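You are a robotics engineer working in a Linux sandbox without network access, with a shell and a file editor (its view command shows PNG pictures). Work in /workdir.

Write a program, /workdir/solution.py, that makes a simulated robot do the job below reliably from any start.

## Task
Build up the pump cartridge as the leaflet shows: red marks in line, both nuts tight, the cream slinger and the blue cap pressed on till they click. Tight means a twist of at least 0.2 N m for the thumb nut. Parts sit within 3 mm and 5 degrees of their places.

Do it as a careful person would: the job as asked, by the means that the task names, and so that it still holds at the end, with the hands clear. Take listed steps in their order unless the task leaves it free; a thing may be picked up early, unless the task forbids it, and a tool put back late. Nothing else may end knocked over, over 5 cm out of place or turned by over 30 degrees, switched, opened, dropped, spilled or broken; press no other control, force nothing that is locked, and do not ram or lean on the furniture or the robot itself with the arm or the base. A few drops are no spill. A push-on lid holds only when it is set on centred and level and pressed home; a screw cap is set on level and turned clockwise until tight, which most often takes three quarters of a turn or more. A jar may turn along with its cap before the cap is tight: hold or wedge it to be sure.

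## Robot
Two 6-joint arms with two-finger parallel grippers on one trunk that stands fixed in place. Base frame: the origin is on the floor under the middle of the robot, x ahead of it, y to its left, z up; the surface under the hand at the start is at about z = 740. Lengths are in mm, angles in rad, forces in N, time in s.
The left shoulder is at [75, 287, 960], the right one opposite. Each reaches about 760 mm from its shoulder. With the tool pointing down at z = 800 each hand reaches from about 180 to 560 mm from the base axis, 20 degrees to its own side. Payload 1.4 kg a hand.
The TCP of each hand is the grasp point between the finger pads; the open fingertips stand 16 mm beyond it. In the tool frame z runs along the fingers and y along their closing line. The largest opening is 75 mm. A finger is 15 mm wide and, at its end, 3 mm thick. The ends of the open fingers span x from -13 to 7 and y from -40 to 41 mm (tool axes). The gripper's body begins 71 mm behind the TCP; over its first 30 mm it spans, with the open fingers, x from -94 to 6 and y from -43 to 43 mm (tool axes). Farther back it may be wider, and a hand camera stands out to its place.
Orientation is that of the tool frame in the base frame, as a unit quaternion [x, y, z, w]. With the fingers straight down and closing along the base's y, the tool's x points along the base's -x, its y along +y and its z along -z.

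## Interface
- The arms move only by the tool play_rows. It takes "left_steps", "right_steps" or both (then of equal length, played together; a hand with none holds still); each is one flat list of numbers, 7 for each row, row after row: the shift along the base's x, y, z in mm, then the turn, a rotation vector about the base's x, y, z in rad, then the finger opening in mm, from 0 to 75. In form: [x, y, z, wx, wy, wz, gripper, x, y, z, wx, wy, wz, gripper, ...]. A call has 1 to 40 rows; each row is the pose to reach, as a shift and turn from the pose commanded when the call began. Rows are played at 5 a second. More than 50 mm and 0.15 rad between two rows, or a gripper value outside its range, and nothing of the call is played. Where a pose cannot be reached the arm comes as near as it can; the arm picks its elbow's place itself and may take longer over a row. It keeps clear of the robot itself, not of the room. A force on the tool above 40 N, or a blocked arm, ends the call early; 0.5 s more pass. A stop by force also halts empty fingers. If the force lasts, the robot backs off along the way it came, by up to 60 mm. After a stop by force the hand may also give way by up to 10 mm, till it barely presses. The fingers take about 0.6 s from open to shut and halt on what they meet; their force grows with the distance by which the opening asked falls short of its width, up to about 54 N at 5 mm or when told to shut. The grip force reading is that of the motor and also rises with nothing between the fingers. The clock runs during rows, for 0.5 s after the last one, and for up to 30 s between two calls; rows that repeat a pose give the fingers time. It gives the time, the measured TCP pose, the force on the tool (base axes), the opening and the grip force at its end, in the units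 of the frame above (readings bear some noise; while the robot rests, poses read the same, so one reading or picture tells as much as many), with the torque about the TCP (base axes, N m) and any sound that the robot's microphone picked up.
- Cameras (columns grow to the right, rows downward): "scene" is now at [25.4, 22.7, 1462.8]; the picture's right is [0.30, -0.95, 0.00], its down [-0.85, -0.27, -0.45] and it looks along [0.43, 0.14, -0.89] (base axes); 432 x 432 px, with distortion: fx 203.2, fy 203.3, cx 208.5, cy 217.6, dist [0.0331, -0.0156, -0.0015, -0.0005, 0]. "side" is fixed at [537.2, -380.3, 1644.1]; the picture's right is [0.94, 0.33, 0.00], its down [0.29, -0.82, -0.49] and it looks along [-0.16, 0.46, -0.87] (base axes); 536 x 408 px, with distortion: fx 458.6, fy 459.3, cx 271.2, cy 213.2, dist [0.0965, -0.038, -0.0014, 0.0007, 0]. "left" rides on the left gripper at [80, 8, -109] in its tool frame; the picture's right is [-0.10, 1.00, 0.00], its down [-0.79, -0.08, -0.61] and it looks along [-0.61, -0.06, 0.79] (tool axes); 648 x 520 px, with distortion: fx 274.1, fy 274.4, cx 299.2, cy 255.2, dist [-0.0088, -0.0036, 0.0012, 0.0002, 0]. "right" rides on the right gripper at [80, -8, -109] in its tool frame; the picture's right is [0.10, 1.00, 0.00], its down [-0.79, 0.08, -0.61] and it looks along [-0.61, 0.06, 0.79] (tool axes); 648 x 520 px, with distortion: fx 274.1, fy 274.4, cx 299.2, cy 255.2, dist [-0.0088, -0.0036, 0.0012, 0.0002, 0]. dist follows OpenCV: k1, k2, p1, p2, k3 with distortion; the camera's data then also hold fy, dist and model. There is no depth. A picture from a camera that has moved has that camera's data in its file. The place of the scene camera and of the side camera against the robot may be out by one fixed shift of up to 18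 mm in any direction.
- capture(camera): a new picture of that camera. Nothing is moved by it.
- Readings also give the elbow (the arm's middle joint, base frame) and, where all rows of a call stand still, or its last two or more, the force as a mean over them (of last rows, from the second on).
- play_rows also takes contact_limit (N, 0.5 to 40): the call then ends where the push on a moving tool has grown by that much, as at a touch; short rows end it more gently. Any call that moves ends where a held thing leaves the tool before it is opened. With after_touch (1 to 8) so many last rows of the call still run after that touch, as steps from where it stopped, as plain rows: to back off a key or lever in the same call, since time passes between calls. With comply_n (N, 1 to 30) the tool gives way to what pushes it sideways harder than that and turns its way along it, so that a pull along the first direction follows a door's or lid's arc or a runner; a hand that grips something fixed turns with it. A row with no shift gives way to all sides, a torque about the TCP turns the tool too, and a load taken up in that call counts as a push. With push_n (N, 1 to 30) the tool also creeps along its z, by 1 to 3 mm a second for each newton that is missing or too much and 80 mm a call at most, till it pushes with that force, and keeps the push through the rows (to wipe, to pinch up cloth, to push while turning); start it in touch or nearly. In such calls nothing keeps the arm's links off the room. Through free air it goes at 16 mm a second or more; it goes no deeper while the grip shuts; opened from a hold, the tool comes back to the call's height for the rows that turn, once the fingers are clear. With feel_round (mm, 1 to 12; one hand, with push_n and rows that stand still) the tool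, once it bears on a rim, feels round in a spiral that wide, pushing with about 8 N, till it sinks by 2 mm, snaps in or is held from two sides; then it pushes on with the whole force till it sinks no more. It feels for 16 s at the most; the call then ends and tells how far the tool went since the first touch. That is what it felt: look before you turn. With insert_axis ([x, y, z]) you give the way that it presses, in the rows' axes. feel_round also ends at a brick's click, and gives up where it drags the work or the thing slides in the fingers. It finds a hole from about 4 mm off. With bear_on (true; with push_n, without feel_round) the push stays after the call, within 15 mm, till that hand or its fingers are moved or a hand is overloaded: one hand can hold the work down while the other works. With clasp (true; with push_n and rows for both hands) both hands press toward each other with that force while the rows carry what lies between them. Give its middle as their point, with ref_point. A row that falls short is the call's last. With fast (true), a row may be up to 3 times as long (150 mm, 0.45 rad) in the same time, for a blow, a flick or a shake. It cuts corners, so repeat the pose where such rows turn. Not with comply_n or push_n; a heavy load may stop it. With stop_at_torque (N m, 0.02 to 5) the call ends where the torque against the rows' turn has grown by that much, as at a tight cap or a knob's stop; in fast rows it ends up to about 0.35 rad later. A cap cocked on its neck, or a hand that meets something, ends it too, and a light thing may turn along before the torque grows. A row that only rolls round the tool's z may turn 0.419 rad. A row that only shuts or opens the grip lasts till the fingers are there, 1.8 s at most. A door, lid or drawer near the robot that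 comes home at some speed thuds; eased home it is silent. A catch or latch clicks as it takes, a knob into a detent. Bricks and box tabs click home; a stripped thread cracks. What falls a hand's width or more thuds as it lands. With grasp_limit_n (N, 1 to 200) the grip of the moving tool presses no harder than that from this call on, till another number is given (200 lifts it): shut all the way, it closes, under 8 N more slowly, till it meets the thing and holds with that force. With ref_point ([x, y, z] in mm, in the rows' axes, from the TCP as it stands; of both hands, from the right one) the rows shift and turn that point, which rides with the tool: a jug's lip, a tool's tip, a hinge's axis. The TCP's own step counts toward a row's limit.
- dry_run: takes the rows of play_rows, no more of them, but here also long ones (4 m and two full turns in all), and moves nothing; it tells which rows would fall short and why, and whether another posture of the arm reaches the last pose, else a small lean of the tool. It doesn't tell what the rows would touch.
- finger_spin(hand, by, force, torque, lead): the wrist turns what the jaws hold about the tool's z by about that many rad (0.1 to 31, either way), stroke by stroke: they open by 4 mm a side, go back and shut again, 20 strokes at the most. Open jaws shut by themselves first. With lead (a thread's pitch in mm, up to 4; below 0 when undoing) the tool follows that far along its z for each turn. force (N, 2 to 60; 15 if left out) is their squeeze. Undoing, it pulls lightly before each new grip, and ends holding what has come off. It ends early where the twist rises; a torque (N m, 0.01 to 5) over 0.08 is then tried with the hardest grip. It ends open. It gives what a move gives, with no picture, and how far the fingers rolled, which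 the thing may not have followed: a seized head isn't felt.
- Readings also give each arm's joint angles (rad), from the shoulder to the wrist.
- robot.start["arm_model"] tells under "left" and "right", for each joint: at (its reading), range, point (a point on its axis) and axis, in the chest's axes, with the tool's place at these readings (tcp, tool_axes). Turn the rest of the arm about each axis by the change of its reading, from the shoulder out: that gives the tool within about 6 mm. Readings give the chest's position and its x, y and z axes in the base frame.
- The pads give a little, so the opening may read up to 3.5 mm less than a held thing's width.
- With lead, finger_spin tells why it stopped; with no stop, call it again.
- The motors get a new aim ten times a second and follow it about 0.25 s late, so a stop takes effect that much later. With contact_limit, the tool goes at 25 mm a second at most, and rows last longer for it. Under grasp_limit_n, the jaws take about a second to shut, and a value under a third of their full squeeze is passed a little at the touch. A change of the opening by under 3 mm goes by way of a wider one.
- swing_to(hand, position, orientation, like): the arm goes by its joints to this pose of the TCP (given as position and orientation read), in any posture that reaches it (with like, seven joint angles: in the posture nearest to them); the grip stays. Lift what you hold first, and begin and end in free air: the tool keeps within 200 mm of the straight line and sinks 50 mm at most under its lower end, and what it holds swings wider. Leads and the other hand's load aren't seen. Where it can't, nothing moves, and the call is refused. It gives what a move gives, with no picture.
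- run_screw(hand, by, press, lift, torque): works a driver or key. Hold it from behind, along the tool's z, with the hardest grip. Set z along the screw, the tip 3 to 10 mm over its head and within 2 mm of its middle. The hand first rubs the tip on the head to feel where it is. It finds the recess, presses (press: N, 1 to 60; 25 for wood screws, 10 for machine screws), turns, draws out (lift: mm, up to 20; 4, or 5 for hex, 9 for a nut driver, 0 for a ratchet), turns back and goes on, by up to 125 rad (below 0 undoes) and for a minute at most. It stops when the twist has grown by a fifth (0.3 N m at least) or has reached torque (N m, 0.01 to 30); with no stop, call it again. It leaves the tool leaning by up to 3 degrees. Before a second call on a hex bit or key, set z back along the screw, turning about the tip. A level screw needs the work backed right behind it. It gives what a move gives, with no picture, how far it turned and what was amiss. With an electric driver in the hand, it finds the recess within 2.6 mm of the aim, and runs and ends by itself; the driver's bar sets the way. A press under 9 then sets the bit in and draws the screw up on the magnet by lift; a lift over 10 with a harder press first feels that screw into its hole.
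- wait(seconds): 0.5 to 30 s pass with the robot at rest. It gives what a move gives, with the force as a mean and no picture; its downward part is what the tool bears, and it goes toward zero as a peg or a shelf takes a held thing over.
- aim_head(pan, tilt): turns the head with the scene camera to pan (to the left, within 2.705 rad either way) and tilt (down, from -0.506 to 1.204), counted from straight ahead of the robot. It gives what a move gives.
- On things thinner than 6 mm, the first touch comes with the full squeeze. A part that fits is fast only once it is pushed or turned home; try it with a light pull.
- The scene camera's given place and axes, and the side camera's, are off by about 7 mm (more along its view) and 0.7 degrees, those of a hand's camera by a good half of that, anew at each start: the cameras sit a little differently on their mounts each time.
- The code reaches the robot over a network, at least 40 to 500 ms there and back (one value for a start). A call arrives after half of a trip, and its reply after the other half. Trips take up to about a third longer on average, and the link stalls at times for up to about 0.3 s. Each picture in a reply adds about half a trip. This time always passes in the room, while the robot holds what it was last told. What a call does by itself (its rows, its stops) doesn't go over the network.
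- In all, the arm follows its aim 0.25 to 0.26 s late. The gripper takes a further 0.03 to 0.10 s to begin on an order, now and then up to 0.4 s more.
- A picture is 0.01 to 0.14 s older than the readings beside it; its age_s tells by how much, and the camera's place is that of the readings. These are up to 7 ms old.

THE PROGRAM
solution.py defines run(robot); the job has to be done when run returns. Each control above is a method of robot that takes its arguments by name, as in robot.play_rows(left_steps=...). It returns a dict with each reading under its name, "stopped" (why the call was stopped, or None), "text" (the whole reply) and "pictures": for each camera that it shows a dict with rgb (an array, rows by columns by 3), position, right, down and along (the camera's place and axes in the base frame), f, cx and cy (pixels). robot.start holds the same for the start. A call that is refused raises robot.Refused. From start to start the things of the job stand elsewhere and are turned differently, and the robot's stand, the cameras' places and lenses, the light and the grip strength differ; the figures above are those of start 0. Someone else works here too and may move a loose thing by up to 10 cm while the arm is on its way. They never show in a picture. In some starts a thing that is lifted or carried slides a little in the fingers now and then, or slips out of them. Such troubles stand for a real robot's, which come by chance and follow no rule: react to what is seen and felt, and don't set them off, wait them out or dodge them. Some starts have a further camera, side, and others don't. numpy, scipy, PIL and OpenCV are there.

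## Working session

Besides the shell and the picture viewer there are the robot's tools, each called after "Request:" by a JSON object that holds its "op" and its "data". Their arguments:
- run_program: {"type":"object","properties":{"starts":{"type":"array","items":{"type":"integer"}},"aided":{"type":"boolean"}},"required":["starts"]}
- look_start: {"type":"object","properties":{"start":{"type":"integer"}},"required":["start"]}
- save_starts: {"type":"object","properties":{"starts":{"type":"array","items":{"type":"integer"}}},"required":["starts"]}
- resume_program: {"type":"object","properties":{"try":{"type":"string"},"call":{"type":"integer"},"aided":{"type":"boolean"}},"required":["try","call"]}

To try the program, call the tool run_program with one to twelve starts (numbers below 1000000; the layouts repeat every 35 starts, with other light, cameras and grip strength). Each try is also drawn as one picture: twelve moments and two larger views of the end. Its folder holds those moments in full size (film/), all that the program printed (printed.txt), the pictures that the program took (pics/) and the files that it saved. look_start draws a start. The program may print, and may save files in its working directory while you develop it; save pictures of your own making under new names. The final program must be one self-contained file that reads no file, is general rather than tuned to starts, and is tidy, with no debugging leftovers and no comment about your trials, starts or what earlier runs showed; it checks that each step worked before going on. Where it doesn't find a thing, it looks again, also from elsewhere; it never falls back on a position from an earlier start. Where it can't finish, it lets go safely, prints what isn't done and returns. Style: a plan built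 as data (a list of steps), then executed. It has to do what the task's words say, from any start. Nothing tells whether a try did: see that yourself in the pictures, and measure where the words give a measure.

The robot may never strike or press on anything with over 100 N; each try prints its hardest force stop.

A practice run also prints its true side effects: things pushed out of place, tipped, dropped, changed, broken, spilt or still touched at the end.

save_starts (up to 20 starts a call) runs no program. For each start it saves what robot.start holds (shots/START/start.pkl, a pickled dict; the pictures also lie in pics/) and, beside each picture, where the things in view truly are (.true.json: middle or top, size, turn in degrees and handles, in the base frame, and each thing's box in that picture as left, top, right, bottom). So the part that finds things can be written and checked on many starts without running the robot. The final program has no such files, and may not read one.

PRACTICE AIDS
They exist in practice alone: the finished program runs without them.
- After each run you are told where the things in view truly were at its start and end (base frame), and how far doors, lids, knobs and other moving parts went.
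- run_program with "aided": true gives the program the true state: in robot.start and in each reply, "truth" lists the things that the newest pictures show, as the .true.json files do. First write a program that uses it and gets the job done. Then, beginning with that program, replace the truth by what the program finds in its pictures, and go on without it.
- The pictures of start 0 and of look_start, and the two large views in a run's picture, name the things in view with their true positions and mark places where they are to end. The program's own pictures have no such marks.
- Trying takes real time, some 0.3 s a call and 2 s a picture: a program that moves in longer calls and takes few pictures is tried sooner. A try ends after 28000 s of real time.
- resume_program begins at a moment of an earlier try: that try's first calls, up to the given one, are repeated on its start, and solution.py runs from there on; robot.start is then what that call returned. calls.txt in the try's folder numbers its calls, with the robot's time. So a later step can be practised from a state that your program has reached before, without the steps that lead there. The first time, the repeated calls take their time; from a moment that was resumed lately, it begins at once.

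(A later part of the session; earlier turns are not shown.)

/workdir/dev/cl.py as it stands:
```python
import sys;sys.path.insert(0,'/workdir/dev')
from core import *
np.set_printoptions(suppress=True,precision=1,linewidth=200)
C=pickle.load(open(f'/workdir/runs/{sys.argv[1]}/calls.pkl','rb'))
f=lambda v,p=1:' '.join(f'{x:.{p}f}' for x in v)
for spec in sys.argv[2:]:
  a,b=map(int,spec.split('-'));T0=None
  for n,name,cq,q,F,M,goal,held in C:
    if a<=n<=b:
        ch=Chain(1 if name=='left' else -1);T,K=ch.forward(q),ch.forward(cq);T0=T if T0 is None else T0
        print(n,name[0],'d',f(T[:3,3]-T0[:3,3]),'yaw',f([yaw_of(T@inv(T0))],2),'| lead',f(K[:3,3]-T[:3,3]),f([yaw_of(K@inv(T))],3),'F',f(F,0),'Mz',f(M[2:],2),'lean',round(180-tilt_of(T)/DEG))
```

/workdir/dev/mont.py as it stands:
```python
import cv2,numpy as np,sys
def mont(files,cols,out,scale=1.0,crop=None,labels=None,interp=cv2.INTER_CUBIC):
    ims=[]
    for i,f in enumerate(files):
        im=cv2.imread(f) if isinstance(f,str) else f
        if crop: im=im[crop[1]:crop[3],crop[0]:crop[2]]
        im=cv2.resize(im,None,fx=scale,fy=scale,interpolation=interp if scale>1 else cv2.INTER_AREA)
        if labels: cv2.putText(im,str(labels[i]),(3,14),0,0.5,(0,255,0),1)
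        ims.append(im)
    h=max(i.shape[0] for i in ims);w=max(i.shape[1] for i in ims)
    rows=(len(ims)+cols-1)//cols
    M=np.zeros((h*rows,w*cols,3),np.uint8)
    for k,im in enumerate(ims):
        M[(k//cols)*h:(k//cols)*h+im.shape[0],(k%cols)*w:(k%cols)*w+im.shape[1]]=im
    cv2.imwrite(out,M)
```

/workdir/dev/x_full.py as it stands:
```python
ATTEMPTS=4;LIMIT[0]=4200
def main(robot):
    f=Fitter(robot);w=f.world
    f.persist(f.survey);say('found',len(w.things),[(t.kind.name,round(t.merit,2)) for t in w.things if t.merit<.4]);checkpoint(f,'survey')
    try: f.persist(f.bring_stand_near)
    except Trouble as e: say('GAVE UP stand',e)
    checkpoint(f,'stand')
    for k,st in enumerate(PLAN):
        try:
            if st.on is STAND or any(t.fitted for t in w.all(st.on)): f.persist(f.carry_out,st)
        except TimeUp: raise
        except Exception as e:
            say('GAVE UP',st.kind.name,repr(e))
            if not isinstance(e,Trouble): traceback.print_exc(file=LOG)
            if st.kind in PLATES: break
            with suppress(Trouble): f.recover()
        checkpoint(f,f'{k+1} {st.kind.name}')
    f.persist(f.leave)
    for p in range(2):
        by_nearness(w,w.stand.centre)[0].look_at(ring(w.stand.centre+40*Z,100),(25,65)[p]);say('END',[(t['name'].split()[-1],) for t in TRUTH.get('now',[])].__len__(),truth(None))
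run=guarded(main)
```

```bash
cd /workdir; cat src/m_job.py
```

```text
# ---------------------------------------------------------------- the job

@dataclass(eq=False)
class Step:
    """One part to be fitted: its seat on another part, and the heights over the seat at which it meets a rim."""

    kind: Kind
    on: Kind
    seat: np.ndarray
    rims: tuple
    drop: float = 0.0  # the height from which it is left to slide home, or is pressed or screwed home
    aside: float = 0.0  # how far the first rim's middle lies off the seat's, along y
    finish: str = ""


PLAN = [
    *[Step(PIN, STAND, flat(x, y, 22), (12,), drop=3) for x, y in PIN_HOLES],
    Step(THICK_RING, STAND, flat(0, 0, 34), (74, 14)),
    Step(TALL_ROTOR, STAND, flat(0, 0, 23.5), (22, 10.5), aside=1.5),
    *[Step(LONG_VANE, TALL_ROTOR, flat(x, 0, 10.5), (21.5,), drop=15) for x in (16, -16)],
    Step(MIDDLE_PLATE, STAND, flat(0, 0, 56), (52,)),
    Step(THIN_RING, STAND, flat(0, 0, 66), (42,)),
    Step(SHORT_ROTOR, TALL_ROTOR, flat(0, 0, 42.5), (16, 9.5), aside=1.5),
    *[Step(SHORT_VANE, SHORT_ROTOR, flat(x, 0, 0), (15.5,), drop=10) for x in (16, -16)],
    Step(COVER, STAND, flat(0, 0, 82), (26,)),
    *[Step(WASHER, STAND, flat(x, 0, 94), (14,), drop=6) for x in STUDS],
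    *[Step(NUT, STAND, flat(x, 0, 98), (10,), drop=3, finish="screw") for x in STUDS],
    Step(BUSH, COVER, flat(0, 0, 3), (25, 9)),
    Step(SLINGER, SHORT_ROTOR, flat(0, 0, 37), (7,), finish="click"),
    Step(CAP, COVER, flat(0, -PORT, 3), (9,), finish="click"),
    Step(VALVE, COVER, flat(0, PORT, 3), (9,), drop=2),
]
AROUND = np.array(list(product(np.arange(-3.6, 3.7, 0.3), np.arange(-3.6, 3.7, 0.3), [0])))
ATTEMPTS = 7
EASY_REACH = 460
TIGHT = 0.3  # N m: the twist asked for, and some more for the joints' friction


def fingertip_poses(kind):
    """The ways to set the shut fingertips on the top of a part."""
    leans = np.arange(-52.5, 40, 7.5) * DEG
    corners = np.outer(PAD[0] - 4.5 * np.sign(leans), X) + TIP * Z
    G = pose(kind.size[2] * Z) @ turn(Z, angles(24))[:, None] @ DOWN @ turn(Y, leans) @ pose(-corners)
    return Grips(G.reshape(-1, 4, 4), *np.zeros((3, 24 * len(leans))))


class Fitter:
    """Works through the plan."""

    def __init__(self, robot):
        self.world, self.wishes, self.placed = World(robot), {}, {}
        for arm in self.world.arms:
            arm.read(robot.start)
            arm.stay()

    # ------------------------------------------------ getting ready

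    def survey(self, _):
        pictures = sweep(self.world)
        if self.world.bench is None:
            find_fixtures(self.world, pictures)
        find_parts(self.world, pictures)

    def bring_stand_near(self, _):
        """Slide the stand into reach where it is too far off, first putting aside the parts that are in its way."""
        world = self.world
        for _ in range(12):
            self.seek_lost()
            if not world.holder and min(reach_of(arm, world.stand.centre) for arm in world.arms) < EASY_REACH:
                return
            shift, parts = plan_slide(world)
            if parts and not world.holder:
                grip, arm, part = cheapest((picking(arm, part, part.T), arm, part) for arm in world.arms for part in parts)
                world.other(arm).make_room(part.centre)
                pick(arm, part, grip)
            if world.holder:
                way = [(STAND_SWEEP, shifted(world.stand.T, share * shift)) for share in np.linspace(0, 1, 5)]
                self.put_aside(world.holder, way)
            elif norm(shift) > 15:
                slide_stand(world, shift)
            else:
                return

    # ------------------------------------------------ fetching a part

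    def seat(self, step):
        return self.world.all(step.on)[0].T @ step.seat

    def placing(self, arm, grips, part, step, least=0.0):
        seat = self.seat(step)
        return placing(arm, grips, part, seat, step.drop, CLEAR_HEIGHT - seat[2, 3], least=least)

    def wanted(self, arm, part, step):
        """All grips of a part, at what it costs this arm to fit the part from them."""
        if arm not in self.wishes:
            grips = self.wishes[arm] = self.placing(arm, grips_of(part.kind), part, step)
            grips.cost = np.where(grips_of(part.kind).cost < MAKESHIFT, on_any_side(grips, part.kind), np.inf)
        return self.wishes[arm]

    def choose_grip(self, part, T, step):
        """The cost, the arm and the grip to take a part from T with, so that this arm or the other one can fit it."""
        picks = {arm: picking(arm, part, T) for arm in self.world.arms}
        options = [(np.inf, None, None)]
        for arm, grips in picks.items():
            if len(grips.best()):
                total = grips.cost + self.wanted(arm, part, step).cost
                options.append((total.min(), arm, grips[total.argmin()]))
        for arm, grips in picks.items():
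            ways = len(grips) // len(part.kind.symmetries)
            for grip in grips[grips.cost.reshape(-1, ways).argmin(0) * ways + np.arange(ways)].best(24)[::3]:
                if min(option[0] for option in options) > grip.cost + 2.5:
                    wanted = self.wanted(self.world.other(arm), part, step)
                    cost = meeting(arm, grip, wanted).cost if grip.cost < MAKESHIFT else np.inf
                    options.append((grip.cost + 2 + min(cost, 20), arm, grip))
        return min(options, key=lambda option: option[0])

    def take(self, step):
        """Pick up the part for a step that is the easiest to fit."""
        world = self.world
        self.seek_lost()
        if all(part.fitted for part in world.all(step.kind)):
            find_parts(world, sweep(world))
        parts = [part for part in world.all(step.kind) if not part.fitted]
        if not parts:
            raise Trouble(f"no {step.kind.name} is to be seen")
        _, arm, grip, part = min(((*self.choose_grip(part, part.T, step), part) for part in parts),
                                 key=lambda option: option[0])
        if arm is None:
            world.lose(part)
            raise Trouble(f"the {step.kind.name} lies where it cannot be gripped")
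        world.other(arm).make_room(part.centre)
        pick(arm, part, grip)

    def put_aside(self, arm, keep_free=(), step=None):
        """Set the held part down, for a step so that it is easy to take up and fit from there."""
        part = arm.held
        taker = min(self.world.arms, key=lambda hand: self.wanted(hand, part, step).cost.min()) if step else arm
        tools = list(islice(resting_places(arm, taker, keep_free), 16 if step else 1))
        if not tools:
            raise Trouble(f"there is no place to put the {part.kind.name} down")
        if step:
            tools = sorted(tools[::4 if part.kind.alike == ROUND else 1],
                           key=lambda tool: round(2 * min(self.choose_grip(part, tool @ part.local, step)[0], 99)))
        set_down(arm, tools[0])

    def fetch(self, step):
        """Get a part for the step into a hand that can fit it. Gives that arm and its grip."""
        world, passed = self.world, False
        for _ in range(6):
            if not world.holder:
                self.take(step)
            arm, part = world.holder, world.holder.held
            ways = self.placing(arm, held_grip(arm).turned(part.kind), part, step, -1).best()
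            cost, plan = ways.cost.min(initial=np.inf), Meeting(np.inf)
            if cost > 2.5 and not passed and len(held_grip(arm).best()):
                plan = meeting(arm, held_grip(arm)[0], self.wanted(world.other(arm), part, step), 10000)
            passed = plan.cost + 2 < cost
            if passed:
                pass_on(arm, plan)
            elif len(ways):
                return arm, ways[0]
            else:
                self.put_aside(arm, step=step)
        raise Trouble(f"no grip was found from which the {step.kind.name} can be fitted")

    # ------------------------------------------------ fitting it

    def stack(self, step):
        """What to look at to learn where a step's seat is."""
        top = [part for part in self.placed.values() if part.kind in PLATES][-1:]
        return list(dict.fromkeys([self.world.stand, *top, *self.world.all(step.on)]))

    def line_up(self, arm, step, grip):
        """Hold the part just over its first rim and look from two sides. Gives the tool's pose for each height."""
        world, part, other = self.world, arm.held, self.world.other(arm)
        part.reframe(inv(grip.G @ part.local))

        def tool(height):
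            return raised(self.seat(step), height) @ inv(part.local)

        other.make_room(world.stand.centre)
        arm.travel(arm.inverse(tool(CLEAR_HEIGHT - self.seat(step)[2, 3])))
        world.stand.loosen(scatter((1, 1, 0), (0, 0, 1)))
        picture = arm.look()
        if not any([sighted(world, picture, thing) for thing in self.stack(step)[:2]]):
            world.lose(world.stand)
            raise Trouble("the stand is not where it was")
        sight_held(arm, picture)
        arm.settle(arm.straight(tool(step.rims[0] + 7)))
        points = np.r_[ring(part.T[:3, 3], min(part.kind.size[0], 80)), ring(part.centre, 4)]
        side = other.look_at(points, 30, taken=[arm.camera.T[:3, 3]], shun=[arm.inverse(tool(step.drop))])
        may_have_slid(part, 0.5, 1.5)
        for picture in (side, arm.look()):
            for thing in (*self.stack(step), part):
                sighted(world, picture, thing)
        return tool

    def offset(self, part, step):
        """Where a part is, counted from its seat."""
        return part.T[:3, 3] - self.seat(step)[:3, 3]

    def tap(self, arm, step, tool, rim, aim, miss):
        """Set the part on a rim and push it on lightly. Gives where it landed and where it got to.

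        The landing is made by the shoulder alone: the other joints stick, so it is known where the part comes down.
        """
        shoulder = np.eye(6)[1]
        q = arm.inverse(shifted(tool(rim), aim - miss))
        dip = shoulder / -arm.chain.jacobian(q)[2, 1]
        arm.play([*arm.straight(shifted(tool(rim + 4), aim), pace=8), *(q - 3.5 * dip + SHAKE),
                  *(q + shoulder * FRICTION + np.outer((0, 1.5, 2.5), dip))])
        landed = self.offset(arm.held, step)
        arm.shake([arm.inverse(shifted(tool(max(rim - 6, step.drop)), landed * (1, 1, 0) - miss))])
        return landed, self.offset(arm.held, step)

    def is_caught(self, arm):
        """Whether the held nut stays on its stud against a light pull."""
        T = arm.T
        arm.shake([arm.inverse(raised(T, 9))])
        return arm.T[2, 3] - T[2, 3] < 4

    def feel_in(self, arm, step, tool, rim, middle):
        """Tap the part on a rim, each time where the way in is likeliest, till it goes in. Gives where it did."""
        odds, miss = (1 + (AROUND ** 2).sum(1) / 2) ** -2.5, np.zeros(3)
        caught = np.exp(-cdist(AROUND, AROUND, "sqeuclidean"))
        for _ in range(10):
            aim = middle + AROUND[(caught @ odds).argmax()]
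            landed, there = self.tap(arm, step, tool, rim, aim, miss)
            if self.is_caught(arm) if step.finish == "screw" else there[2] < rim - 2.7:
                return there * (1, 1, 0)
            miss += 0.5 * (landed - aim) * (1, 1, 0)
            for tried, share in ((landed, 0.85), (there, 0.5)):
                odds = odds * (1 - share * np.exp(-((middle + AROUND - tried)[:, :2] ** 2).sum(1) / 0.7))
        raise Trouble(f"the {step.kind.name} does not go in")

    def lower(self, arm, step, tool):
        middle = step.aside * self.world.stand.T[:3, 1]
        for rim in step.rims:
            middle = (self.feel_in(arm, step, tool, rim, middle) - middle) / 2
        if step.finish:
            return
        for further in (0, 3, 6):
            if self.offset(arm.held, step)[2] > step.drop + 1 + further / 4:
                arm.shake(arm.straight(shifted(tool((step.drop or -2) - further), middle), pace=6))
        if self.offset(arm.held, step)[2] > step.drop + 3:
            raise Trouble(f"the {step.kind.name} does not go home")

    def bear_down(self, arm, forces):
        """Push straight down, harder and harder till there is a click."""
        T = arm.T
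        for force in forces:
            if not self.world.clicks:
                arm.push = np.r_[-force * Z, 0, 0, 0]
                arm.shake([arm.inverse(raised(T, arm.T[2, 3] - T[2, 3]))])

    def rise(self, arm):
        """Draw the empty hand straight up off the stack."""
        T = arm.T
        arm.goal, arm.push = arm.q, np.zeros(6)
        ends = raised(T, np.linspace(max(CLEAR_HEIGHT + 15 - T[2, 3], 30), 10, 6))
        arm.line(ends[np.argmax(arm.chain.room(arm.inverse(ends)) > 0)], pace=10)

    def release(self, arm, step):
        """Let go of the part, opening as wide as there is room."""
        world, part = self.world, arm.held
        height = self.offset(part, step)[2] if step.finish == "screw" else 0
        openings = np.minimum(arm.width + np.array([5, 9, 14]), WIDEST)
        gaps = [hand_gap(raised(arm.T, np.array([0, 10, 25])), wide, wide, world.obstacles(), 2.5).min() for wide in openings]
        let_go(arm, openings[np.argmax(gaps + openings / 20)], world.stand)
        part.reset(inv(world.stand.T) @ raised(self.seat(step), height), scatter((0.6, 0.6, 0.3), (0.3, 0.3, 1.5)), world.stand)
        part.fitted, self.placed[step] = True, part
        self.rise(arm)

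    def place(self, step):
        arm, grip = self.fetch(step)
        tool = self.line_up(arm, step, grip)
        self.world.clicks = 0
        self.lower(arm, step, tool)
        if step.finish == "click":
            self.bear_down(arm, (5, 10, 16, 22))
        self.release(arm, step)

    # ------------------------------------------------ finishing and checking

    def press(self, part, height, forces):
        """Push a part that stands so high over its seat home with the shut fingertips."""
        world = self.world
        grip, arm = cheapest((placing(arm, fingertip_poses(part.kind), part, part.T, 4, height + 35), arm)
                             for arm in world.arms)
        world.other(arm).make_room(part.centre)
        arm.settle(arm.way_to(arm.inverse(raised(part.T @ grip.G, height + 35))), 0)
        sighted(world, arm.look(), world.stand)
        arm.settle(arm.straight(raised(part.T @ grip.G, height + 6)))
        arm.shake(arm.straight(raised(part.T @ grip.G, -1), pace=4))
        self.bear_down(arm, forces)
        self.rise(arm)

    def is_tight(self, arm):
        """Whether the nut between the fingers stays put under the twist that it has to bear."""
        arm.goal = arm.q
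        arm.grip(0)
        T, arm.push = arm.T, np.r_[0, 0, 0, -1.4 * TIGHT * Z]
        arm.play([arm.goal] * 5)
        arm.push = np.zeros(6)
        return arm.torque[2] > TIGHT and abs(yaw_of(arm.T @ inv(T))) < 0.02

    def tighten(self, nut, seat):
        """Run a nut down stroke by stroke, quickly at first, till it is tight."""
        world, opening, caught = self.world, 38, nut.T[2, 3] - seat[2, 3]
        (_, grip, angle), arm = max(((stroke(arm, nut), arm) for arm in world.arms), key=lambda option: option[0][0])
        if grip is None:
            raise Trouble("no hand can turn the nut")

        def arc(step):
            return arm.inverse(nut.T @ turn(Z, -np.linspace(0, angle, int(angle / step) + 2)) @ grip.G)

        world.other(arm).withdraw()
        arm.settle(arm.way_to(arm.inverse(raised(nut.T @ grip.G, 30)), opening), opening)
        picture = arm.look()
        nut.loosen(scatter((0, 0, 1), 0))
        for thing in (world.stand, *world.all(COVER), nut):
            sighted(world, picture, thing)
        arm.settle(arm.straight(nut.T @ grip.G, pace=12))
        quick, tight = True, False
        for count in range(int((caught + 4) * 2 * np.pi / angle)):
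            quick &= count * angle < 30 and nut.T[2, 3] > seat[2, 3] + 1.5
            rows = arc(0.3 if quick else 0.13)
            try:
                arm.play([rows[0], rows[0], *rows], 0, **({"fast": True} if quick else {"stop_at_torque": TIGHT}))
                stiff = arm.torque[2] > 0.2
            except Stopped as stop:
                stiff = True
                if "torque" not in str(stop):
                    arm.grip(opening)
                    raise
            between_fingers = 20 < arm.opening < 28
            quick, tight = quick and not stiff, stiff and between_fingers and self.is_tight(arm)
            nut.local = raised(nut.local, -np.clip(nut.T[2, 3] - seat[2, 3], 0, angle / 2 / np.pi))
            if tight or not between_fingers:
                break
            back = arc(0.3)[norm(arc(0.3) - arm.goal, axis=1).argmin()::-1]
            arm.play([back[0], back[0], *back], opening, fast=True)
            if stiff or count % 4 == 1:
                arm.settle(back[-1:])
        arm.goal = arm.q
        arm.grip(opening)
        self.rise(arm)
        if not tight:
            raise Trouble("the thumb nut does not come tight")
        nut.local = inv(world.stand.T) @ seat

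    def inspect(self, step, pictures):
        """How clearly the pictures show the step's part at its seat, and how high over it."""
        part, seat = self.placed[step], self.seat(step)
        guesses = [(part.kind, T) for T in raised(seat, np.arange(0, step.drop + 7, 3))]
        prior = scatter(1, min(60 / part.shape.radius, 5), pose(part.shape.centre))
        finding = recognise(guesses, prior, pictures, self.world.bodies(part), False)
        return finding.merit, finding.T[2, 3] - seat[2, 3] if finding.kind else 0

    def check(self, step):
        """Look whether the part sits home, and push it there if it has stuck on the way."""
        world, part, pictures = self.world, self.placed[step], []
        for arm in world.arms:
            if norm(arm.T[:3, 3] - part.centre) < 350:
                pictures.append(arm.look())
                for thing in self.stack(step):
                    sighted(world, pictures[-1], thing)
        merit, height = self.inspect(step, pictures)
        if merit > 0.35 and height > 3.5 and part.kind not in PLATES + ROTORS + [NUT]:
            self.press(part, height, (2, 4))

    def carry_out(self, step, attempt):
        """Do a step, or what is left of it. Every other attempt begins with a new grip."""
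        world, self.wishes = self.world, {}
        if world.holder and attempt % 2 == 0:
            part = world.holder.held
            self.put_aside(world.holder, step=step if part.kind is step.kind else None)
            if part in world.things:
                world.lose(part)
        if step not in self.placed:
            self.place(step)
        part = self.placed[step]
        if step.finish == "screw":
            self.tighten(part, self.seat(step))
        if step.finish == "click" and not world.clicks:
            self.press(part, 3, (8, 16, 24, 32))
            if not world.clicks:
                raise Trouble(f"the {part.kind.name} does not click")
        self.check(step)

    # ------------------------------------------------ troubles

    def seek_lost(self):
        world = self.world
        while world.lost:
            kind, point = world.lost.pop()
            if kind is STAND:
                seek_stand(world)
            else:
                seek(world, kind, point)

    def recover(self):
        """Get the hands clear, feel whether a held part is still there, and look for whatever is lost."""
        world = self.world
        for arm in world.arms:
            if arm.held:
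                arm.goal, arm.push = arm.q, np.zeros(6)
                arm.grip(0)
                if arm.opening < 1.2:
                    world.lose(arm.held)
                    arm.held = None
        for arm in sorted(world.arms, key=lambda arm: arm.held is not None):
            arm.back_off()
        self.seek_lost()

    def persist(self, action, *arguments):
        """Try an action again and again, putting things right in between."""
        for attempt in range(ATTEMPTS):
            try:
                if attempt:
                    self.recover()
                return action(*arguments, attempt)
            except Trouble as trouble:
                if attempt == ATTEMPTS - 1:
                    raise
                print(f"trying again: {trouble}")

    def leave(self, _):
        """Put down what is still held and take both hands away."""
        if self.world.holder:
            self.put_aside(self.world.holder)
        for arm in self.world.arms:
            arm.back_off()
            arm.withdraw()
```

```bash
cd /workdir; ls runs | tail -16; ls runs/028_start131 | head -50; cat dev/sm.py; cat dev/lg; cat dev/ed.py; cat dev/t33.py; cat dev/core.py
```

```text
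027_start0
028_start129
028_start130
028_start131
028_start132
028_start133
028_start134
028_start135
028_start136
028_start137
028_start138
028_start139
028_start140
029_start105
029_start106
029_start107
calls.pkl
calls.txt
ck_0057.pkl
ck_0080.pkl
ck_0102.pkl
ck_0126.pkl
ck_0150.pkl
ck_0171.pkl
ck_0192.pkl
ck_0214.pkl
ck_0236.pkl
ck_0262.pkl
ck_0283.pkl
ck_0322.pkl
ck_0346.pkl
ck_0369.pkl
ck_0397.pkl
ck_0597.pkl
ck_0779.pkl
ck_0854.pkl
ck_0914.pkl
ck_0978.pkl
ck_0999.pkl
d
film
film.png
log.txt
pics
printed.txt
solution.py
import sys,glob,re,itertools
for pat in sys.argv[1:]:
  for d in sorted(glob.glob(f'/workdir/runs/{pat}')):
    out=[];last=''
    for l in open(d+'/log.txt'):
        n=l[:4].strip();t=l[5:].strip()
        if 'checkpoint' in t:
            m=re.search(r'checkpoint (\w+)',t);last=m[1]
            if last=='survey': out.append((n,'sv'))
            continue
        if 'torque grew' in t and '!!' in t: t='TQ'
        elif '!!' in t and 'left the tool' in t: t='SLIP'+('+thud' if 'thud' in t else '')
        elif 'left the tool' in t and 'PRINT' in t: continue
        elif '!!' in t: t='!'+re.sub(r"play_rows|None|heard: |[\[\]']|the commanded pose is now the measured one",'',t[2:]).strip()[:90]
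        elif 'GAVE' in t or 'PRINT' in t: t=f'[{last}+]'+t.replace('PRINT trying again:','').replace('PRINT','').replace('the ','').replace('Trouble','')[:70]
        elif 'end real' in t: pass
        elif re.match(r'\w+(\.\w+)*(Error|Stopped|Trouble|TimeUp)',l): n='';t=l.strip()[:100]
        else: continue
        out.append((n,t))
    print('##',d.split('/')[-1],end=': ')
    for t,g in itertools.groupby(out,key=lambda o:o[1]):
        g=list(g);print(g[0][0],t+(f' x{len(g)}' if len(g)>1 else ''),end='; ')
    print()
#!/bin/bash
# lg run from to [pattern]
awk -v a=$2 -v b=$3 '$1+0>=a && $1+0<=b' /workdir/runs/$1/log.txt | grep -E "${4:-.}" | grep -v "settle" | sed -e 's/  */ /g' -e 's/\[ /[/g' -e 's/ \]/]/g' -e 's/\[0\.[0-9]s\]//' -e 's/Fitter\.//' -e 's/\. / /g' -e 's/\.\]/]/g' -e 's/-0\b\([^.]\)/0\1/g' | cut -c1-${W:-150}
def sub(f,a,b):
    import glob
    f=glob.glob(f'/workdir/src/{f}_*.py')[0] if len(f)==1 else f
    s=open(f).read();assert s.count(a)==1,(f,a,s.count(a));open(f,'w').write(s.replace(a,b))
def swap(f,name,new):
    """replace a top-level def/class or a method by new text"""
    import glob,ast
    f=glob.glob(f'/workdir/src/{f}_*.py')[0];s=open(f).read();n=ast.parse(s)
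    for p in name.split('.'): n,=[x for x in n.body if getattr(x,'name','')==p]
    L=s.split('\n');a=min([n.lineno]+[d.lineno for d in n.decorator_list])
    open(f,'w').write('\n'.join(L[:a-1]+(new.strip('\n').split('\n') if new else [])+L[n.end_lineno+(0 if new else 1 if '.' in name else 2):]))
from core import *
R=[]
for L in map(int,sys.argv[2:]):
    w=layout(L)
    for st in PLAN:
        c=[(min(picking(a,t,t.T).cost.min() for a in w.arms),k,t) for k,t in enumerate(w.all(st.kind))]
        if not c: continue
        c,_,t=min(c);a=by_nearness(w,t.centre)[0]
        if c>9:
            t0=time.time();gs=improvised(a,t);t0=time.time()-t0
            if not len(gs): print(L,t.kind.name,'none');continue
            g=gs[0];T=t.T@g.G;R.append((L,[(h.kind.name,h.T) for h in w.things],t.centre,T,g.opening))
            print(L,t.kind.name,'r',round(reach_of(a,t.centre)),f'cost {g.cost-MAKESHIFT:.1f} hold {hold_cost(t.kind,g.G[None],gs.opening[:1])[0]:.1f} gap {hand_gap(T[None],g.opening-12,g.opening,w.obstacles(t))[0]:.1f} open {g.opening:.0f} lean {180-tilt_of(T)/DEG:.0f} roll {np.arcsin(T[2,1])/DEG:.0f}',apply(g.G,PAD).round(),g.G[:3,1].round(1),f'{t0:.0f}s',flush=True)
        w.things.remove(t)
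pickle.dump(R,open(sys.argv[1],'wb'))
"""dev: loads the src modules into one namespace"""
import os;os.environ['OPENBLAS_NUM_THREADS']='1'
import glob,pickle,sys,time
for _f in sorted(glob.glob('/workdir/src/[a-y]_*.py')): exec(compile(open(_f).read(),_f,'exec'))
np.set_printoptions(suppress=True,linewidth=200,precision=2)
from mont import mont
def load(run,sel=None):
    import lib1
    L=pickle.load(open(f'/workdir/runs/{run}/log.pkl','rb'));out=[]
    for n,_,m in L:
        if n=='snap' and m['cam'] in lib1.K and (sel is None or sel(m)):
            p=Picture(dict(m,rgb=cv2.imread(f'/workdir/runs/{run}/'+m['file'])[...,::-1]));p.h=m['cam'];p.name=m['file'];p.truth=m['truth']
            p.state={h:(lib1.K[h].qmeas(m['state'],h),m['state'][h+'_opening']) for h in lib1.K};out.append(p)
    np.set_printoptions(suppress=True,linewidth=200,precision=2)
    return out
def goto(w,p):
    for a in w.arms: a.moved(*p.state[a.name])
    a=getattr(w,p.h);w.place(p,a);return a
def draw(p,bodies,scale=2,centre=None,box=None,flip=True,gamma=.8,dots=True):
    c0=np.zeros(2,int);sz=p.size
    if centre is not None:
        sz=np.array([box,box]);c0=np.clip(p.pixels(np.array(centre,float))-box/2,0,p.size-box).astype(int)
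    im=(255*(p.rgb[c0[1]:c0[1]+sz[1],c0[0]:c0[0]+sz[0],::-1]/255)**gamma).astype('uint8')
    im=cv2.resize(im,None,fx=scale,fy=scale,interpolation=cv2.INTER_CUBIC)
    for k,(s,T) in enumerate(bodies):
        v=View(p,apply(T,s.centre),s.radius,[b for j,b in enumerate(bodies) if j!=k]);o=v.outline(s,T)
        for u in (o[0]+v.corner-c0+.5)*scale-.5: cv2.circle(im,tuple(int(a) for a in np.round(u)),0 if scale<5 else 1,[(0,255,0),(255,255,0),(255,0,255)][k%3],-1)
    return im[::-1,::-1].copy() if flip else im
def ortho(P,z,xr,yr,s=1.,best=False):
    G=np.stack(np.meshgrid(np.arange(xr[1],xr[0],-s),np.arange(yr[1],yr[0],-s),[z],indexing='ij'),-1)[:,:,0];S=0;W=1e-20
    for p in P:
        u=p.pixels(G);m=cv2.dilate(p.cover(p.grippers),np.ones((15,15)))
        w=p.shows(u)*(sample(m,u)==0)*(300/norm(G-p.T[:3,3],axis=-1))**(6 if not best else 30);S=S+sample(p.rgb,u,cv2.INTER_CUBIC)*w[...,None];W=W+w
    return (S/W[...,None]).astype('uint8')[...,::-1].copy()
from scipy.spatial import cKDTree
def shapefit(items,make,th,prior,iters=4,play=1.,sd=3.,reach=4,name=''):
    """items: list of [pictures,T,bodies]"""
    th=np.array(th,float);n=len(th);th0=th.copy()
    for it in range(iters):
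        H=np.eye(n)/np.array(sd)**2;g=H@(th0-th);Q=[];R=[]
        for item in items:
            P,T=item[:2];mk=(lambda t:make(t,*item[3:]));m0=mk(th);ms=[mk(th+.05*e) for e in np.eye(n)]
            V=[View(p,apply(T,m0.centre),m0.radius+10,item[2]) for p in P]
            f=align(m0,T,prior,V,reach if it<2 else 2,play);item[1]=T=f.T;Q.append(f.quality);rows=[]
            if f.quality<.3: continue
            for k,v in enumerate(V):
                px,nn,ln,gr,mo=v.outline(m0,T)
                if len(px)<5: continue
                wd=(reach/2.5 if it<2 else .8);pl,st=v.steps(px,nn,reach);tr=st/(1+(pl/wd)**2)**2;b=np.arange(len(px)),tr.argmax(1);o=px+nn*pl[b][:,None]
                def res(m):
                    a=v.outline(m,T);d,i=cKDTree(np.c_[a[0],a[3]*100,a[1]*8]).query(np.c_[px,gr*100,nn*8]);return ((px-a[0][i])*unit(a[1][i]+nn)).sum(1)
                A=np.array([-res(m)/.05 for m in ms]).T;w=tr[b]*np.minimum(ln/3,1)*(np.abs(A).max(1)<5)/.16
                S=np.zeros((len(px),2*len(V)));S[:,2*k:2*k+2]=nn;rows.append((A,np.c_[mo,S],w,pl[b]))
            A,Jm,w,r=map(np.concatenate,zip(*rows));K=np.diag(np.r_[np.zeros(6),np.full(2*len(V),play**-2)]);K[:6,:6]=np.linalg.inv(prior)
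            Hp=np.linalg.inv(Jm.T@(Jm*w[:,None])+K);C=A.T@(Jm*w[:,None])
            H+=A.T@(A*w[:,None])-C@Hp@C.T;g+=A.T@(w*r)-C@Hp@(Jm.T@(w*r))
        th=th+np.linalg.solve(H,g)*1.2
    print(name,th.round(2),'sd',np.sqrt(np.diag(np.linalg.inv(H))).round(2),'q',np.mean(Q).round(2),np.min(Q).round(2),len(Q))
    return th
import copyreg
KINDS={k.name:k for k in list(globals().values()) if isinstance(k,Kind)}
def _kind(n): return KINDS[n]
def _shape(n): return KINDS[n].shape
def _solids(s): return Shape(*s)
copyreg.pickle(Kind,lambda k:(_kind,(k.name,)))
copyreg.pickle(Shape,lambda s:next(((_shape,(k.name,)) for k in KINDS.values() if k.shape is s),None) or (gripper,(round(2*(s.solids[0].high[:,1].min()+.1),1),)))
def dump(run,n):
    d=glob.glob(f'/workdir/runs/{run}')[0]+f'/d/{n:04d}';T,fo,mi,di,tr,th,gr,name,c=pickle.load(open(d+'.pkl','rb'));rgb=cv2.imread(d+'.jpg')[...,::-1]
    p=Picture(dict(rgb=rgb,f=fo[0],fy=fo[1],cx=mi[0],cy=mi[1],dist=di));p.T=T;p.grippers=[(gripper(round(o,1)),G) for o,G in gr];p.things=th;p.name=name;p.c=c;p.truth=tr;p.n=n
    return p
def plan_view(w,s=.42,extra=()):
    im=np.full((int(760*s),int(1300*s),3),255,'uint8');px=lambda p:np.round(np.c_[(800-p[:,1])*s,(860-p[:,0])*s]).astype(np.int32)
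    for y in (300,-300):
        for r in (440,): cv2.circle(im,tuple(px(np.array([[60,y]]))[0].tolist()),int(r*s),(200,200,200))
    col={WOOD:(150,200,230),STEEL:(130,130,130),WHITE:(225,225,225),NAVY:(120,60,20),BLACK:(0,0,0),BROWN:(20,40,110),BRASS:(0,160,200),CREAM:(0,200,0),BLUE:(255,0,0),RED:(0,0,255)}
    for t in w.things: cv2.fillConvexPoly(im,cv2.convexHull(px(apply(t.T,t.shape.corners))),col[t.kind.colour])
    for sh,T in extra: cv2.polylines(im,[cv2.convexHull(px(apply(T,sh.corners)))],True,(255,0,255))
    return im
def layout(L):
    things,wall,bench=pickle.load(open('/workdir/dev/layouts.pkl','rb'))[L];w=World(None);w.wall,w.bench=wall,bench
    for n,T in things: w.add(KINDS[n],T,scatter(1,1))
    for a in w.arms: a.moved(rest_posture(a),30);a.stay()
    return w
```

View /workdir/start0/pics/000_side.png

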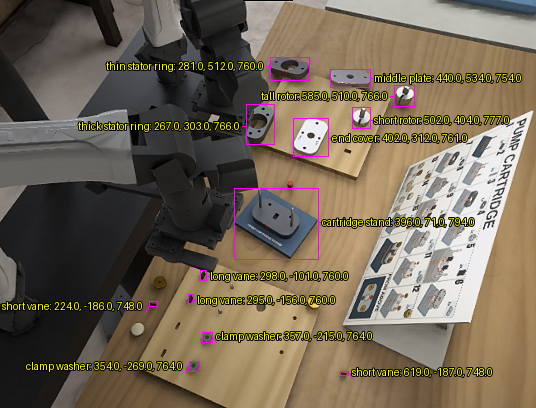

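```bash
cd /workdir; cp dev/x_full.py dev/x1.py; grep -h "heard" runs/028*/log.txt | sed -e 's/^ *[0-9]* //' | cut -c1-200 | sort | uniq -c | sort -rn | head -30; grep -n "snap\|pop" runs/028*/log.txt | cut -c1-120
```

```text
     15 !! play_rows None ['heard: snap']
      1 !! play_rows stopped in row 8 (right hand): the held thing left the tool; the commanded pose is now the measured one ['heard: pop', 'stopped in row 8 (right hand): the held thing left the tool; the co
      1 !! play_rows stopped in row 21 (left hand): the held thing left the tool; the commanded pose is now the measured one ['heard: thud', 'stopped in row 21 (left hand): the held thing left the tool; the c
      1 !! play_rows stopped in row 10 (left hand): the held thing left the tool; the commanded pose is now the measured one ['heard: thud', 'stopped in row 10 (left hand): the held thing left the tool; the c
      1 !! play_rows None ['heard: pop, pop']
      1 !! play_rows None ['heard: pop']
runs/028_start129/log.txt:1030: 925 !! play_rows None ['heard: snap']
runs/028_start129/log.txt:1087: 985 !! play_rows None ['heard: snap']
runs/028_start130/log.txt:1004: 979 !! play_rows None ['heard: snap']
runs/028_start130/log.txt:1043:1021 !! play_rows None ['heard: snap']
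runs/028_start130/log.txt:1045:1024 !! play_rows None ['heard: pop']
runs/028_start130/log.txt:1046:1025 !! play_rows None ['heard: snap']
runs/028_start131/log.txt:917: 872 !! play_rows None ['heard: snap']
runs/028_start131/log.txt:974: 932 !! play_rows None ['heard: snap']
runs/028_start134/log.txt:809: 787 !! play_rows None ['heard: snap']
runs/028_start134/log.txt:866: 849 !! play_rows None ['heard: snap']
runs/028_start135/log.txt:856: 735 !! play_rows None ['heard: snap']
runs/028_start135/log.txt:878: 750 !! play_rows stopped in row 8 (right hand): the held thing left the tool; the command
runs/028_start135/log.txt:939: 819 !! play_rows None ['heard: snap']
runs/028_start135/log.txt:972: 853 !! play_rows None ['heard: snap']
runs/028_start135/log.txt:1000: 870 !! play_rows None ['heard: pop, pop']
runs/028_start137/log.txt:1020:1001 !! play_rows None ['heard: snap']
runs/028_start137/log.txt:1077:1060 !! play_rows None ['heard: snap']
runs/028_start139/log.txt:1157:1107 !! play_rows None ['heard: snap']
```

```bash
cd /workdir; python dev/sm.py '028*' | cut -c1-900
```

```text
## 028_start129: 135 sv; 381 [10+] left arm cannot go straight there; 410 [11+] end cover is not where it was; 462 [11+] end cover does not go in x2; 606 [14+] thumb nut lies where it cannot be gripped; 625 [14+] fingers shut to 22.5 mm and missed thumb nut; 650 [14+] thumb nut lies where it cannot be gripped; 669 [14+]GAVE UP thumb nut ('fingers shut to 22.0 mm and missed thumb nut'); 694 [15+] thumb nut lies where it cannot be gripped; 760 [15+] thumb nut does not go in x2; 863 [15+]GAVE UP thumb nut ('thumb nut does not go in'); 925 !snap; 940 [17+] slinger does not click x3; 967 [17+]GAVE UP slinger ('slinger does not click'); 985 !snap; 1000 [18+] blue cap does not click x3; 1028 [18+]GAVE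 UP blue cap ('blue cap does not click'); 1065 end real 3833s cpu 237s; 
## 028_start130: 143 sv; 241 [2+] thick stator ring does not go home; 586 TQ x12; 647 [14+] thumb nut does not come tight; 652 SLIP x3; 665 [14+]GAVE UP thumb nut Stopped('stopped in row 9 (left hand): held thing le; 674 SLIP; 769 [15+] fingers shut to 22.6 mm and missed thumb nut; 795 [15+] fingers shut to 22.7 mm and missed thumb nut; 815 [15+]GAVE UP thumb nut ('fingers shut to 22.5 mm and missed thumb nut'); 899 [17+] slinger does not go in x2; 979 !snap; 994 [17+] slinger does not click; 1003 [17+]GAVE UP slinger ('slinger does not click'); 1021 !snap; 1024 !pop; 1025 !snap; 1036 [18+] blue cap does not click x3; 1063 [18+]GAVE UP blue cap ('blue cap does not click'); 1077 !left hand out of reach, approached as far as the arm can: row 16 (row 16: the arm would me; 1077 [19+] left arm fell short; 1078 end real 4210s cpu 220s; 
## 028_start131: 57 sv; 391 [13+] no hand can get at it x3; 397 [13+]GAVE UP washer ('no hand can get at it'); 441 [14+] thumb nut does not go in; 503 TQ x7; 539 [14+] thumb nut does not come tight; 544 SLIP; 550 TQ x9; 596 [14+]GAVE UP thumb nut ('thumb nut does not come tight'); 641 [15+] thumb nut does not go in x3; 777 [15+]GAVE UP thumb nut ('thumb nut does not go in'); 833 [16+] bearing bush does not go in; 872 !snap; 887 [17+] slinger does not click x3; 914 [17+]GAVE UP slinger ('slinger does not click'); 932 !snap; 947 [18+] blue cap does not click x3; 977 [18+]GAVE UP blue cap ('blue cap does not click'); 1006 end real 3923s cpu 144s; 
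## 028_start132: 87 sv; 265 [7+] thin stator ring lies where it cannot be gripped x3; 301 [7+]GAVE UP thin stator ring ('thin stator ring lies where it cannot be gr; 307 end real 1135s cpu 117s; 
## 028_start133: 33 [+] leaflet is not to be seen; 83 sv; 135 SLIP+thud; 193 SLIP; 298 [6+] fingers shut to 42.0 mm and missed middle plate; 312 [6+] fingers shut to 41.9 mm and missed middle plate; 326 [6+] fingers shut to 41.8 mm and missed middle plate; 340 [6+]GAVE UP middle plate ('fingers shut to 41.9 mm and missed middle plate; 347 end real 1123s cpu 95s; 
## 028_start134: 57 sv; 352 [11+] end cover does not go in; 413 [13+] no hand can get at it x2; 469 TQ x12; 530 [14+] thumb nut does not come tight; 535 TQ x7; 571 [14+] thumb nut does not come tight; 576 TQ; 578 [14+] thumb nut does not come tight; 583 TQ; 585 [14+]GAVE UP thumb nut ('thumb nut does not come tight'); 639 TQ x12; 700 [15+] thumb nut does not come tight; 704 TQ x8; 787 !snap; 802 [17+] slinger does not click x3; 830 [17+]GAVE UP slinger ('slinger does not click'); 849 !snap; 864 [18+] blue cap does not click x3; 891 [18+]GAVE UP blue cap ('blue cap does not click'); 917 end real 3498s cpu 140s; 
## 028_start135: 45 sv; 65 !"left hand out of reach, approached as far as the arm can: row 35 (row 35: the arm would m; 67 [survey+] left arm fell short; 68 !"left hand out of reach, approached as far as the arm can: row 1 (row 1: the arm would mee; 68 [survey+] left arm fell short; 69 !"left hand out of reach, approached as far as the arm can: row 2 (row 2: the arm would mee; 69 [survey+] left arm fell short; 70 !"left hand out of reach, approached as far as the arm can: row 2 (row 2: the arm would mee; 70 [survey+]GAVE UP stand left arm fell short; 71 !"left hand out of reach, approached as far as the arm can: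 row 1 (row 1: the arm would mee; 71 [stand+] left arm fell short; 72 !"left hand out of reach, approached as far as the arm can: row 1 (row 1: the arm would mee; 72 [stand+] left arm fell short; 73 !"left hand out of reach, approached as far as the arm can: row 1 (row 1: the arm 
## 028_start136: 33 [+] parts tray is not to be seen; 129 sv; 157 [stand+] dowel pin lies where it cannot be gripped; 213 !stopped in row 14 (left hand): the arm was blocked (hand on something outside);  stopped i; 213 [stand+] stopped in row 14 (left hand): arm was blocked (hand on something out; 280 [1+] stand is not where it was; 403 [6+] middle plate lies where it cannot be gripped x3; 427 [6+]GAVE UP middle plate ('middle plate lies where it cannot be gripped'); 433 end real 1264s cpu 144s; 
## 028_start137: 129 sv; 153 [1+] dowel pin is not where it was; 460 [9+] short vane does not go in; 575 [12+] no hand can get at it; 644 [14+] thumb nut does not go in; 691 TQ x6; 721 SLIP x3; 734 [14+]GAVE UP thumb nut Stopped('stopped in row 9 (left hand): held thing le; 789 [15+] thumb nut does not go in x3; 925 [15+]GAVE UP thumb nut ('thumb nut does not go in'); 1001 !snap; 1016 [17+] slinger does not click x3; 1043 [17+]GAVE UP slinger ('slinger does not click'); 1060 !snap; 1071 end real 4201s cpu 199s; 
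## 028_start138: 77 sv; 415 [13+] no hand can get at it x3; 421 [13+]GAVE UP washer ('no hand can get at it'); 465 [14+] thumb nut does not go in x2; 591 TQ x4; 611 SLIP; 617 TQ x4; 691 [15+] thumb nut does not go in x3; 835 TQ x8; 876 [15+]GAVE UP thumb nut ('thumb nut does not come tight'); 936 [17+] slinger does not go in x3; 1021 end real 4201s cpu 166s; 
## 028_start139: 57 sv; 110 [1+] dowel pin is not where it was; 162 [1+] fingers shut to 0.0 mm and missed dowel pin; 407 [9+] short vane lies where it cannot be gripped; 515 [10+] fingers shut to 8.1 mm and missed short vane; 578 [11+] end cover does not go in; 686 [14+] thumb nut does not go in x2; 812 TQ x11; 868 [14+] thumb nut does not come tight; 873 TQ x7; 909 [14+]GAVE UP thumb nut ('thumb nut does not come tight'); 962 TQ x6; 992 SLIP; 998 TQ x7; 1034 [15+] thumb nut does not come tight; 1039 SLIP; 1045 TQ x4; 1107 !snap; 1122 [17+] slinger does not click x3; 1150 [17+]GAVE UP slinger ('slinger does not click'); 1157 end real 4201s cpu 215s; 
## 028_start140: 73 sv; 195 !left hand out of reach, approached as far as the arm can: row 6 (row 6: the arm would meet; 195 [5+] left arm fell short; 236 [7+] thin stator ring is not where it was; 288 [9+] short vane lies where it cannot be gripped; 305 !right hand out of reach, approached as far as the arm can: row 3 (row 3: the arm would mee; 305 [9+] right arm fell short; 306 !right hand out of reach, approached as far as the arm can: row 1 (row 1: the arm would mee; 306 [9+] right arm fell short; 307 !right hand out of reach, approached as far as the arm can: row 1 (row 1: the arm would mee; 307 [9+]GAVE UP short vane Stopped('right arm fell short'); 308 !right hand out of reach, approached as far as the arm can: row 1 (row 1: the arm would mee; 308 [10+] right arm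 fell short; 309 !right hand out of reach, approached as far as the arm can: row 1 (row 1: the arm would mee; 309 [10+] 
```

```bash
cd /workdir; W=200 dev/lg 028_start135 845 885; python dev/cl.py 028_start135 851-872; python dev/cl.py 028_start130 1018-1028
```

```text
 845 see r stand q=0.65 n=915 d=226 [0.2 1.4 0.5 0 0.1 0.1]
 845 see r end cover q=0.69 n=614 d=196 [0 -0.2 -0.6 0 0 0]
 845 see r blue cap q=0.68 n=83 d=147 [0 -0.1 0 0.7 0.1 0]
 849 see l stand q=0.59 n=625 d=221 [0.1 -0.1 0.1 -0.1 0 -0.1]
 849 see l end cover q=0.60 n=389 d=214 [-0.1 0 -0.1 0 0 0]
 849 see l blue cap q=0.75 n=87 d=212 [-0.6 -1 1.1 -0.3 0.1 0]
 849 see r stand q=0.68 n=1002 d=191 [-0.5 1.2 0.7 0.1 0.1 -0.1]
 849 see r end cover q=0.69 n=678 d=160 [0.1 0 -0.2 -0.1 0 0]
 849 see r blue cap q=0.47 n=85 d=146 [0 0.1 0 0.4 -0.1 0]
 849 line_up 
 851 tap 9 aim [0 0] [0.1 0.1 6.8] [-0.5 0.7 2.8] F [-0.1 -2.5 -0.2] 
 851 lower [-0.5 0.7 2.8] lean 1 right 
 853 !! play_rows None ['heard: snap']
 854 !! play_rows None ["right hand out of reach, approached as far as the arm can: row 1 (row 1: the arm would meet the robot's body; short by 14.0 mm and 0.035 rad)"]
 854 bear_down TROUBLE the right arm fell short
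 854 PRINT trying again: the right arm fell short
 855 Hand.back_off 
 856 Hand.back_off 
 860 see r stand q=0.71 n=893 d=177 [2.2 -2.5 -1.2 -0.3 -0.2 -0.1]
 860 see r end cover q=0.73 n=741 d=143 [0.1 0.3 0.7 -0.1 0.1 0]
 860 see r blue cap q=0.72 n=46 d=146 [0 0.1 -0.1 -0.6 0.2 0]
 864 see l stand q=0.67 n=635 d=256 [-0.7 1.3 0 0.1 0 0.2]
 864 see l end cover q=0.62 n=323 d=246 [0.1 0 -0.2 0 0 0]
 864 see l blue cap q=0.00 n=0 d=241 [0 0 0 0 0 0]
 864 see r stand q=0.68 n=1083 d=175 [-0.2 -0.6 -1.1 -0.1 0 0]
 864 see r end cover q=0.73 n=732 d=144 [0 -0.1 -0.5 -0.1 0 0]
 864 see r blue cap q=0.71 n=46 d=146 [0 -0.1 0 -0.5 0.1 -0.1]
 864 line_up 
 866 tap 9 aim [0 0] [-1.5 0 -0.8] [-2.1 0.5 -1] F [-1 0 10.3] 
 866 lower [-2.1 0.5 -1] lean 0 right 
 867 !! play_rows None ["right hand out of reach, approached as far as the arm can: row 1 (row 1: the arm would meet the robot's body; short by 20.0 mm and 0.052 rad)"]
 867 bear_down TROUBLE the right arm fell short
 867 PRINT trying again: the right arm fell short
 868 Hand.back_off 
 869 Hand.back_off 
 869 choose_grip blue cap at [309 -381 740] cost 0.06 right w=14.0 lean=0 
 869 choose_grip blue cap at [325 -444 740] cost 0.06 right w=14.0 lean=0 
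 869 choose_grip blue cap at [357 -389 740] cost 0.06 right w=14.0 lean=0 
 869 choose_grip blue cap at [394 -362 740] cost 0.06 right w=14.0 lean=0 
 870 !! play_rows None ['heard: pop, pop']
 874 !! play_rows stopped in row 1 (right hand): the force on the tool passed its limit at 40 N (the readings are from after the stop); the commanded pose is now the measured one ['stopped in row 1 (r
 874 set_down TROUBLE stopped in row 1 (right hand): the force on the tool passed its limit at 40 N (the readings are from after the stop); the commanded pose is now the measured one
 874 PRINT trying again: stopped in row 1 (right hand): the force on the tool passed its limit at 40 N (the readings are from after the stop); the commanded pose is now the measured one
 874 Hand.back_off 
 875 Hand.back_off 
 875 choose_grip blue cap at [300 -398 735] cost 0.11 right w=14.0 lean=8 
 877 see r parts tray q=0.69 n=248 d=259 [-0.9 -0.4 -0.7 -0.1 0.1 0.1]
 877 see r blue cap q=0.22 n=123 d=181 [0 0 0 0 0 0]
 877 GAVE UP blue cap Trouble('the blue cap is not where it was')
 877 Hand.back_off 
 877 Hand.back_off 
 879 see r parts tray q=0.00 n=0 d=268 [0 0 0 0 0 0]
 881 see r parts tray q=0.56 n=1086 d=328 [-0.7 0.7 1.2 0.1 -0.1 0.2]
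 883 see r parts tray q=0.70 n=1008 d=359 [-0.1 0.5 0.5 0.1 -0.1 0.2]
 883 close_looks [300 -399 755] 73.8 [879, 881, 883] 
 883 identify [290 -410 749] blue cap 0.49 tilt 89 
851 r d 0.0 0.0 0.0 yaw 0.00 | lead 3.1 -0.1 2.5 0.000 F -0 -2 -0 Mz 0.01 lean 6
852 r d -0.4 -1.0 -2.5 yaw 0.00 | lead -3.9 -9.0 -15.2 -0.004 F 1 2 6 Mz -0.01 lean 6
853 r d -2.0 -1.3 -4.8 yaw 0.00 | lead -9.2 -20.0 -34.6 -0.005 F -1 -1 9 Mz -0.01 lean 6
854 r d -3.4 -1.2 -5.7 yaw 0.00 | lead 0.0 0.0 -0.0 0.000 F 1 1 13 Mz -0.04 lean 6
855 r d -3.4 -1.1 -5.5 yaw 0.00 | lead 0.0 0.0 -0.0 0.000 F -1 1 12 Mz -0.02 lean 6
856 r d -2.9 -1.3 -3.6 yaw 0.01 | lead 0.2 -0.5 40.3 -0.005 F 0 -0 -2 Mz -0.02 lean 5
857 l d 59.4 118.3 90.3 yaw -3.12 | lead 2.0 1.2 0.6 0.009 F -2 0 -1 Mz -0.06 lean 1
858 l d 38.4 131.5 310.7 yaw -3.07 | lead 0.1 2.9 1.7 0.009 F -0 2 -3 Mz -0.03 lean 48
859 r d -1.6 -1.7 -3.3 yaw 0.01 | lead 2.4 0.4 49.8 -0.006 F 1 1 -4 Mz -0.05 lean 4
861 r d -2.3 -1.8 -5.0 yaw 0.01 | lead 0.4 -0.5 17.6 -0.006 F -0 1 8 Mz -0.05 lean 5
862 l d 106.1 112.8 -9.7 yaw 3.00 | lead 0.1 1.2 -1.8 0.002 F 0 1 -0 Mz 0.00 lean 52
865 r d -3.4 -1.6 -5.5 yaw 0.00 | lead 0.8 -1.4 7.8 -0.003 F -0 -2 10 Mz -0.06 lean 5
866 r d -4.3 -1.1 -5.4 yaw -0.00 | lead 0.5 -0.6 8.6 0.002 F -1 0 10 Mz 0.02 lean 5
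867 r d -4.6 -1.1 -5.7 yaw -0.00 | lead -0.0 0.0 0.0 0.000 F 0 0 11 Mz 0.03 lean 5
868 r d -4.8 -1.0 -5.7 yaw -0.00 | lead 0.2 -0.0 0.1 -0.000 F -1 -0 10 Mz 0.01 lean 5
869 r d -4.3 -0.9 -3.5 yaw 0.00 | lead 0.2 -0.8 38.9 -0.004 F 3 -2 -4 Mz 0.00 lean 5
870 r d 67.4 -575.2 -86.8 yaw -2.82 | lead 15.2 31.2 46.0 0.002 F -1 0 0 Mz -0.02 lean 10
871 r d 72.0 -571.8 -105.1 yaw -2.84 | lead 15.6 31.7 15.8 0.025 F -1 -0 27 Mz -0.04 lean 7
872 r d 73.1 -569.0 -105.9 yaw -2.82 | lead 19.3 33.6 11.4 0.029 F -2 0 31 Mz 0.02 lean 5
1018 r d 0.0 0.0 0.0 yaw 0.00 | lead -0.9 0.4 -3.0 -0.005 F -1 -0 0 Mz -0.01 lean 37
1019 r d -0.4 0.5 -5.2 yaw -0.00 | lead 0.2 0.6 2.9 -0.003 F 0 1 0 Mz -0.01 lean 37
1020 r d -1.4 -0.3 -7.6 yaw 0.00 | lead -6.8 -16.3 -20.5 -0.010 F -0 -0 4 Mz 0.04 lean 36
1021 r d -3.3 -0.4 -10.0 yaw 0.00 | lead -13.3 -36.0 -44.1 -0.011 F 0 -0 9 Mz -0.04 lean 36
1022 r d -5.5 -1.8 -12.2 yaw 0.00 | lead -22.0 -60.0 -69.5 -0.014 F -0 -2 16 Mz 0.00 lean 36
1023 r d -7.9 -3.5 -15.8 yaw 0.01 | lead -31.0 -85.4 -89.8 -0.022 F -0 -1 22 Mz 0.01 lean 35
1024 r d -0.3 -0.2 -7.8 yaw 0.00 | lead -7.9 -2.2 -5.2 0.002 F -1 -3 -0 Mz -0.05 lean 36
1025 r d -1.5 -0.3 -7.9 yaw 0.01 | lead -6.8 -2.1 -5.1 -0.000 F -0 -1 0 Mz 0.01 lean 36
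1026 r d -1.3 -1.8 24.0 yaw 0.01 | lead -0.2 1.7 8.1 -0.004 F -1 -0 -2 Mz -0.01 lean 35
1027 r d 40.5 -449.7 79.4 yaw -1.53 | lead -1.7 -1.1 3.2 -0.013 F 2 1 1 Mz 0.03 lean 1
1028 l d 11.7 -20.1 21.0 yaw -1.63 | lead -0.5 -0.5 0.8 0.001 F 0 0 1 Mz 0.02 lean 1
```

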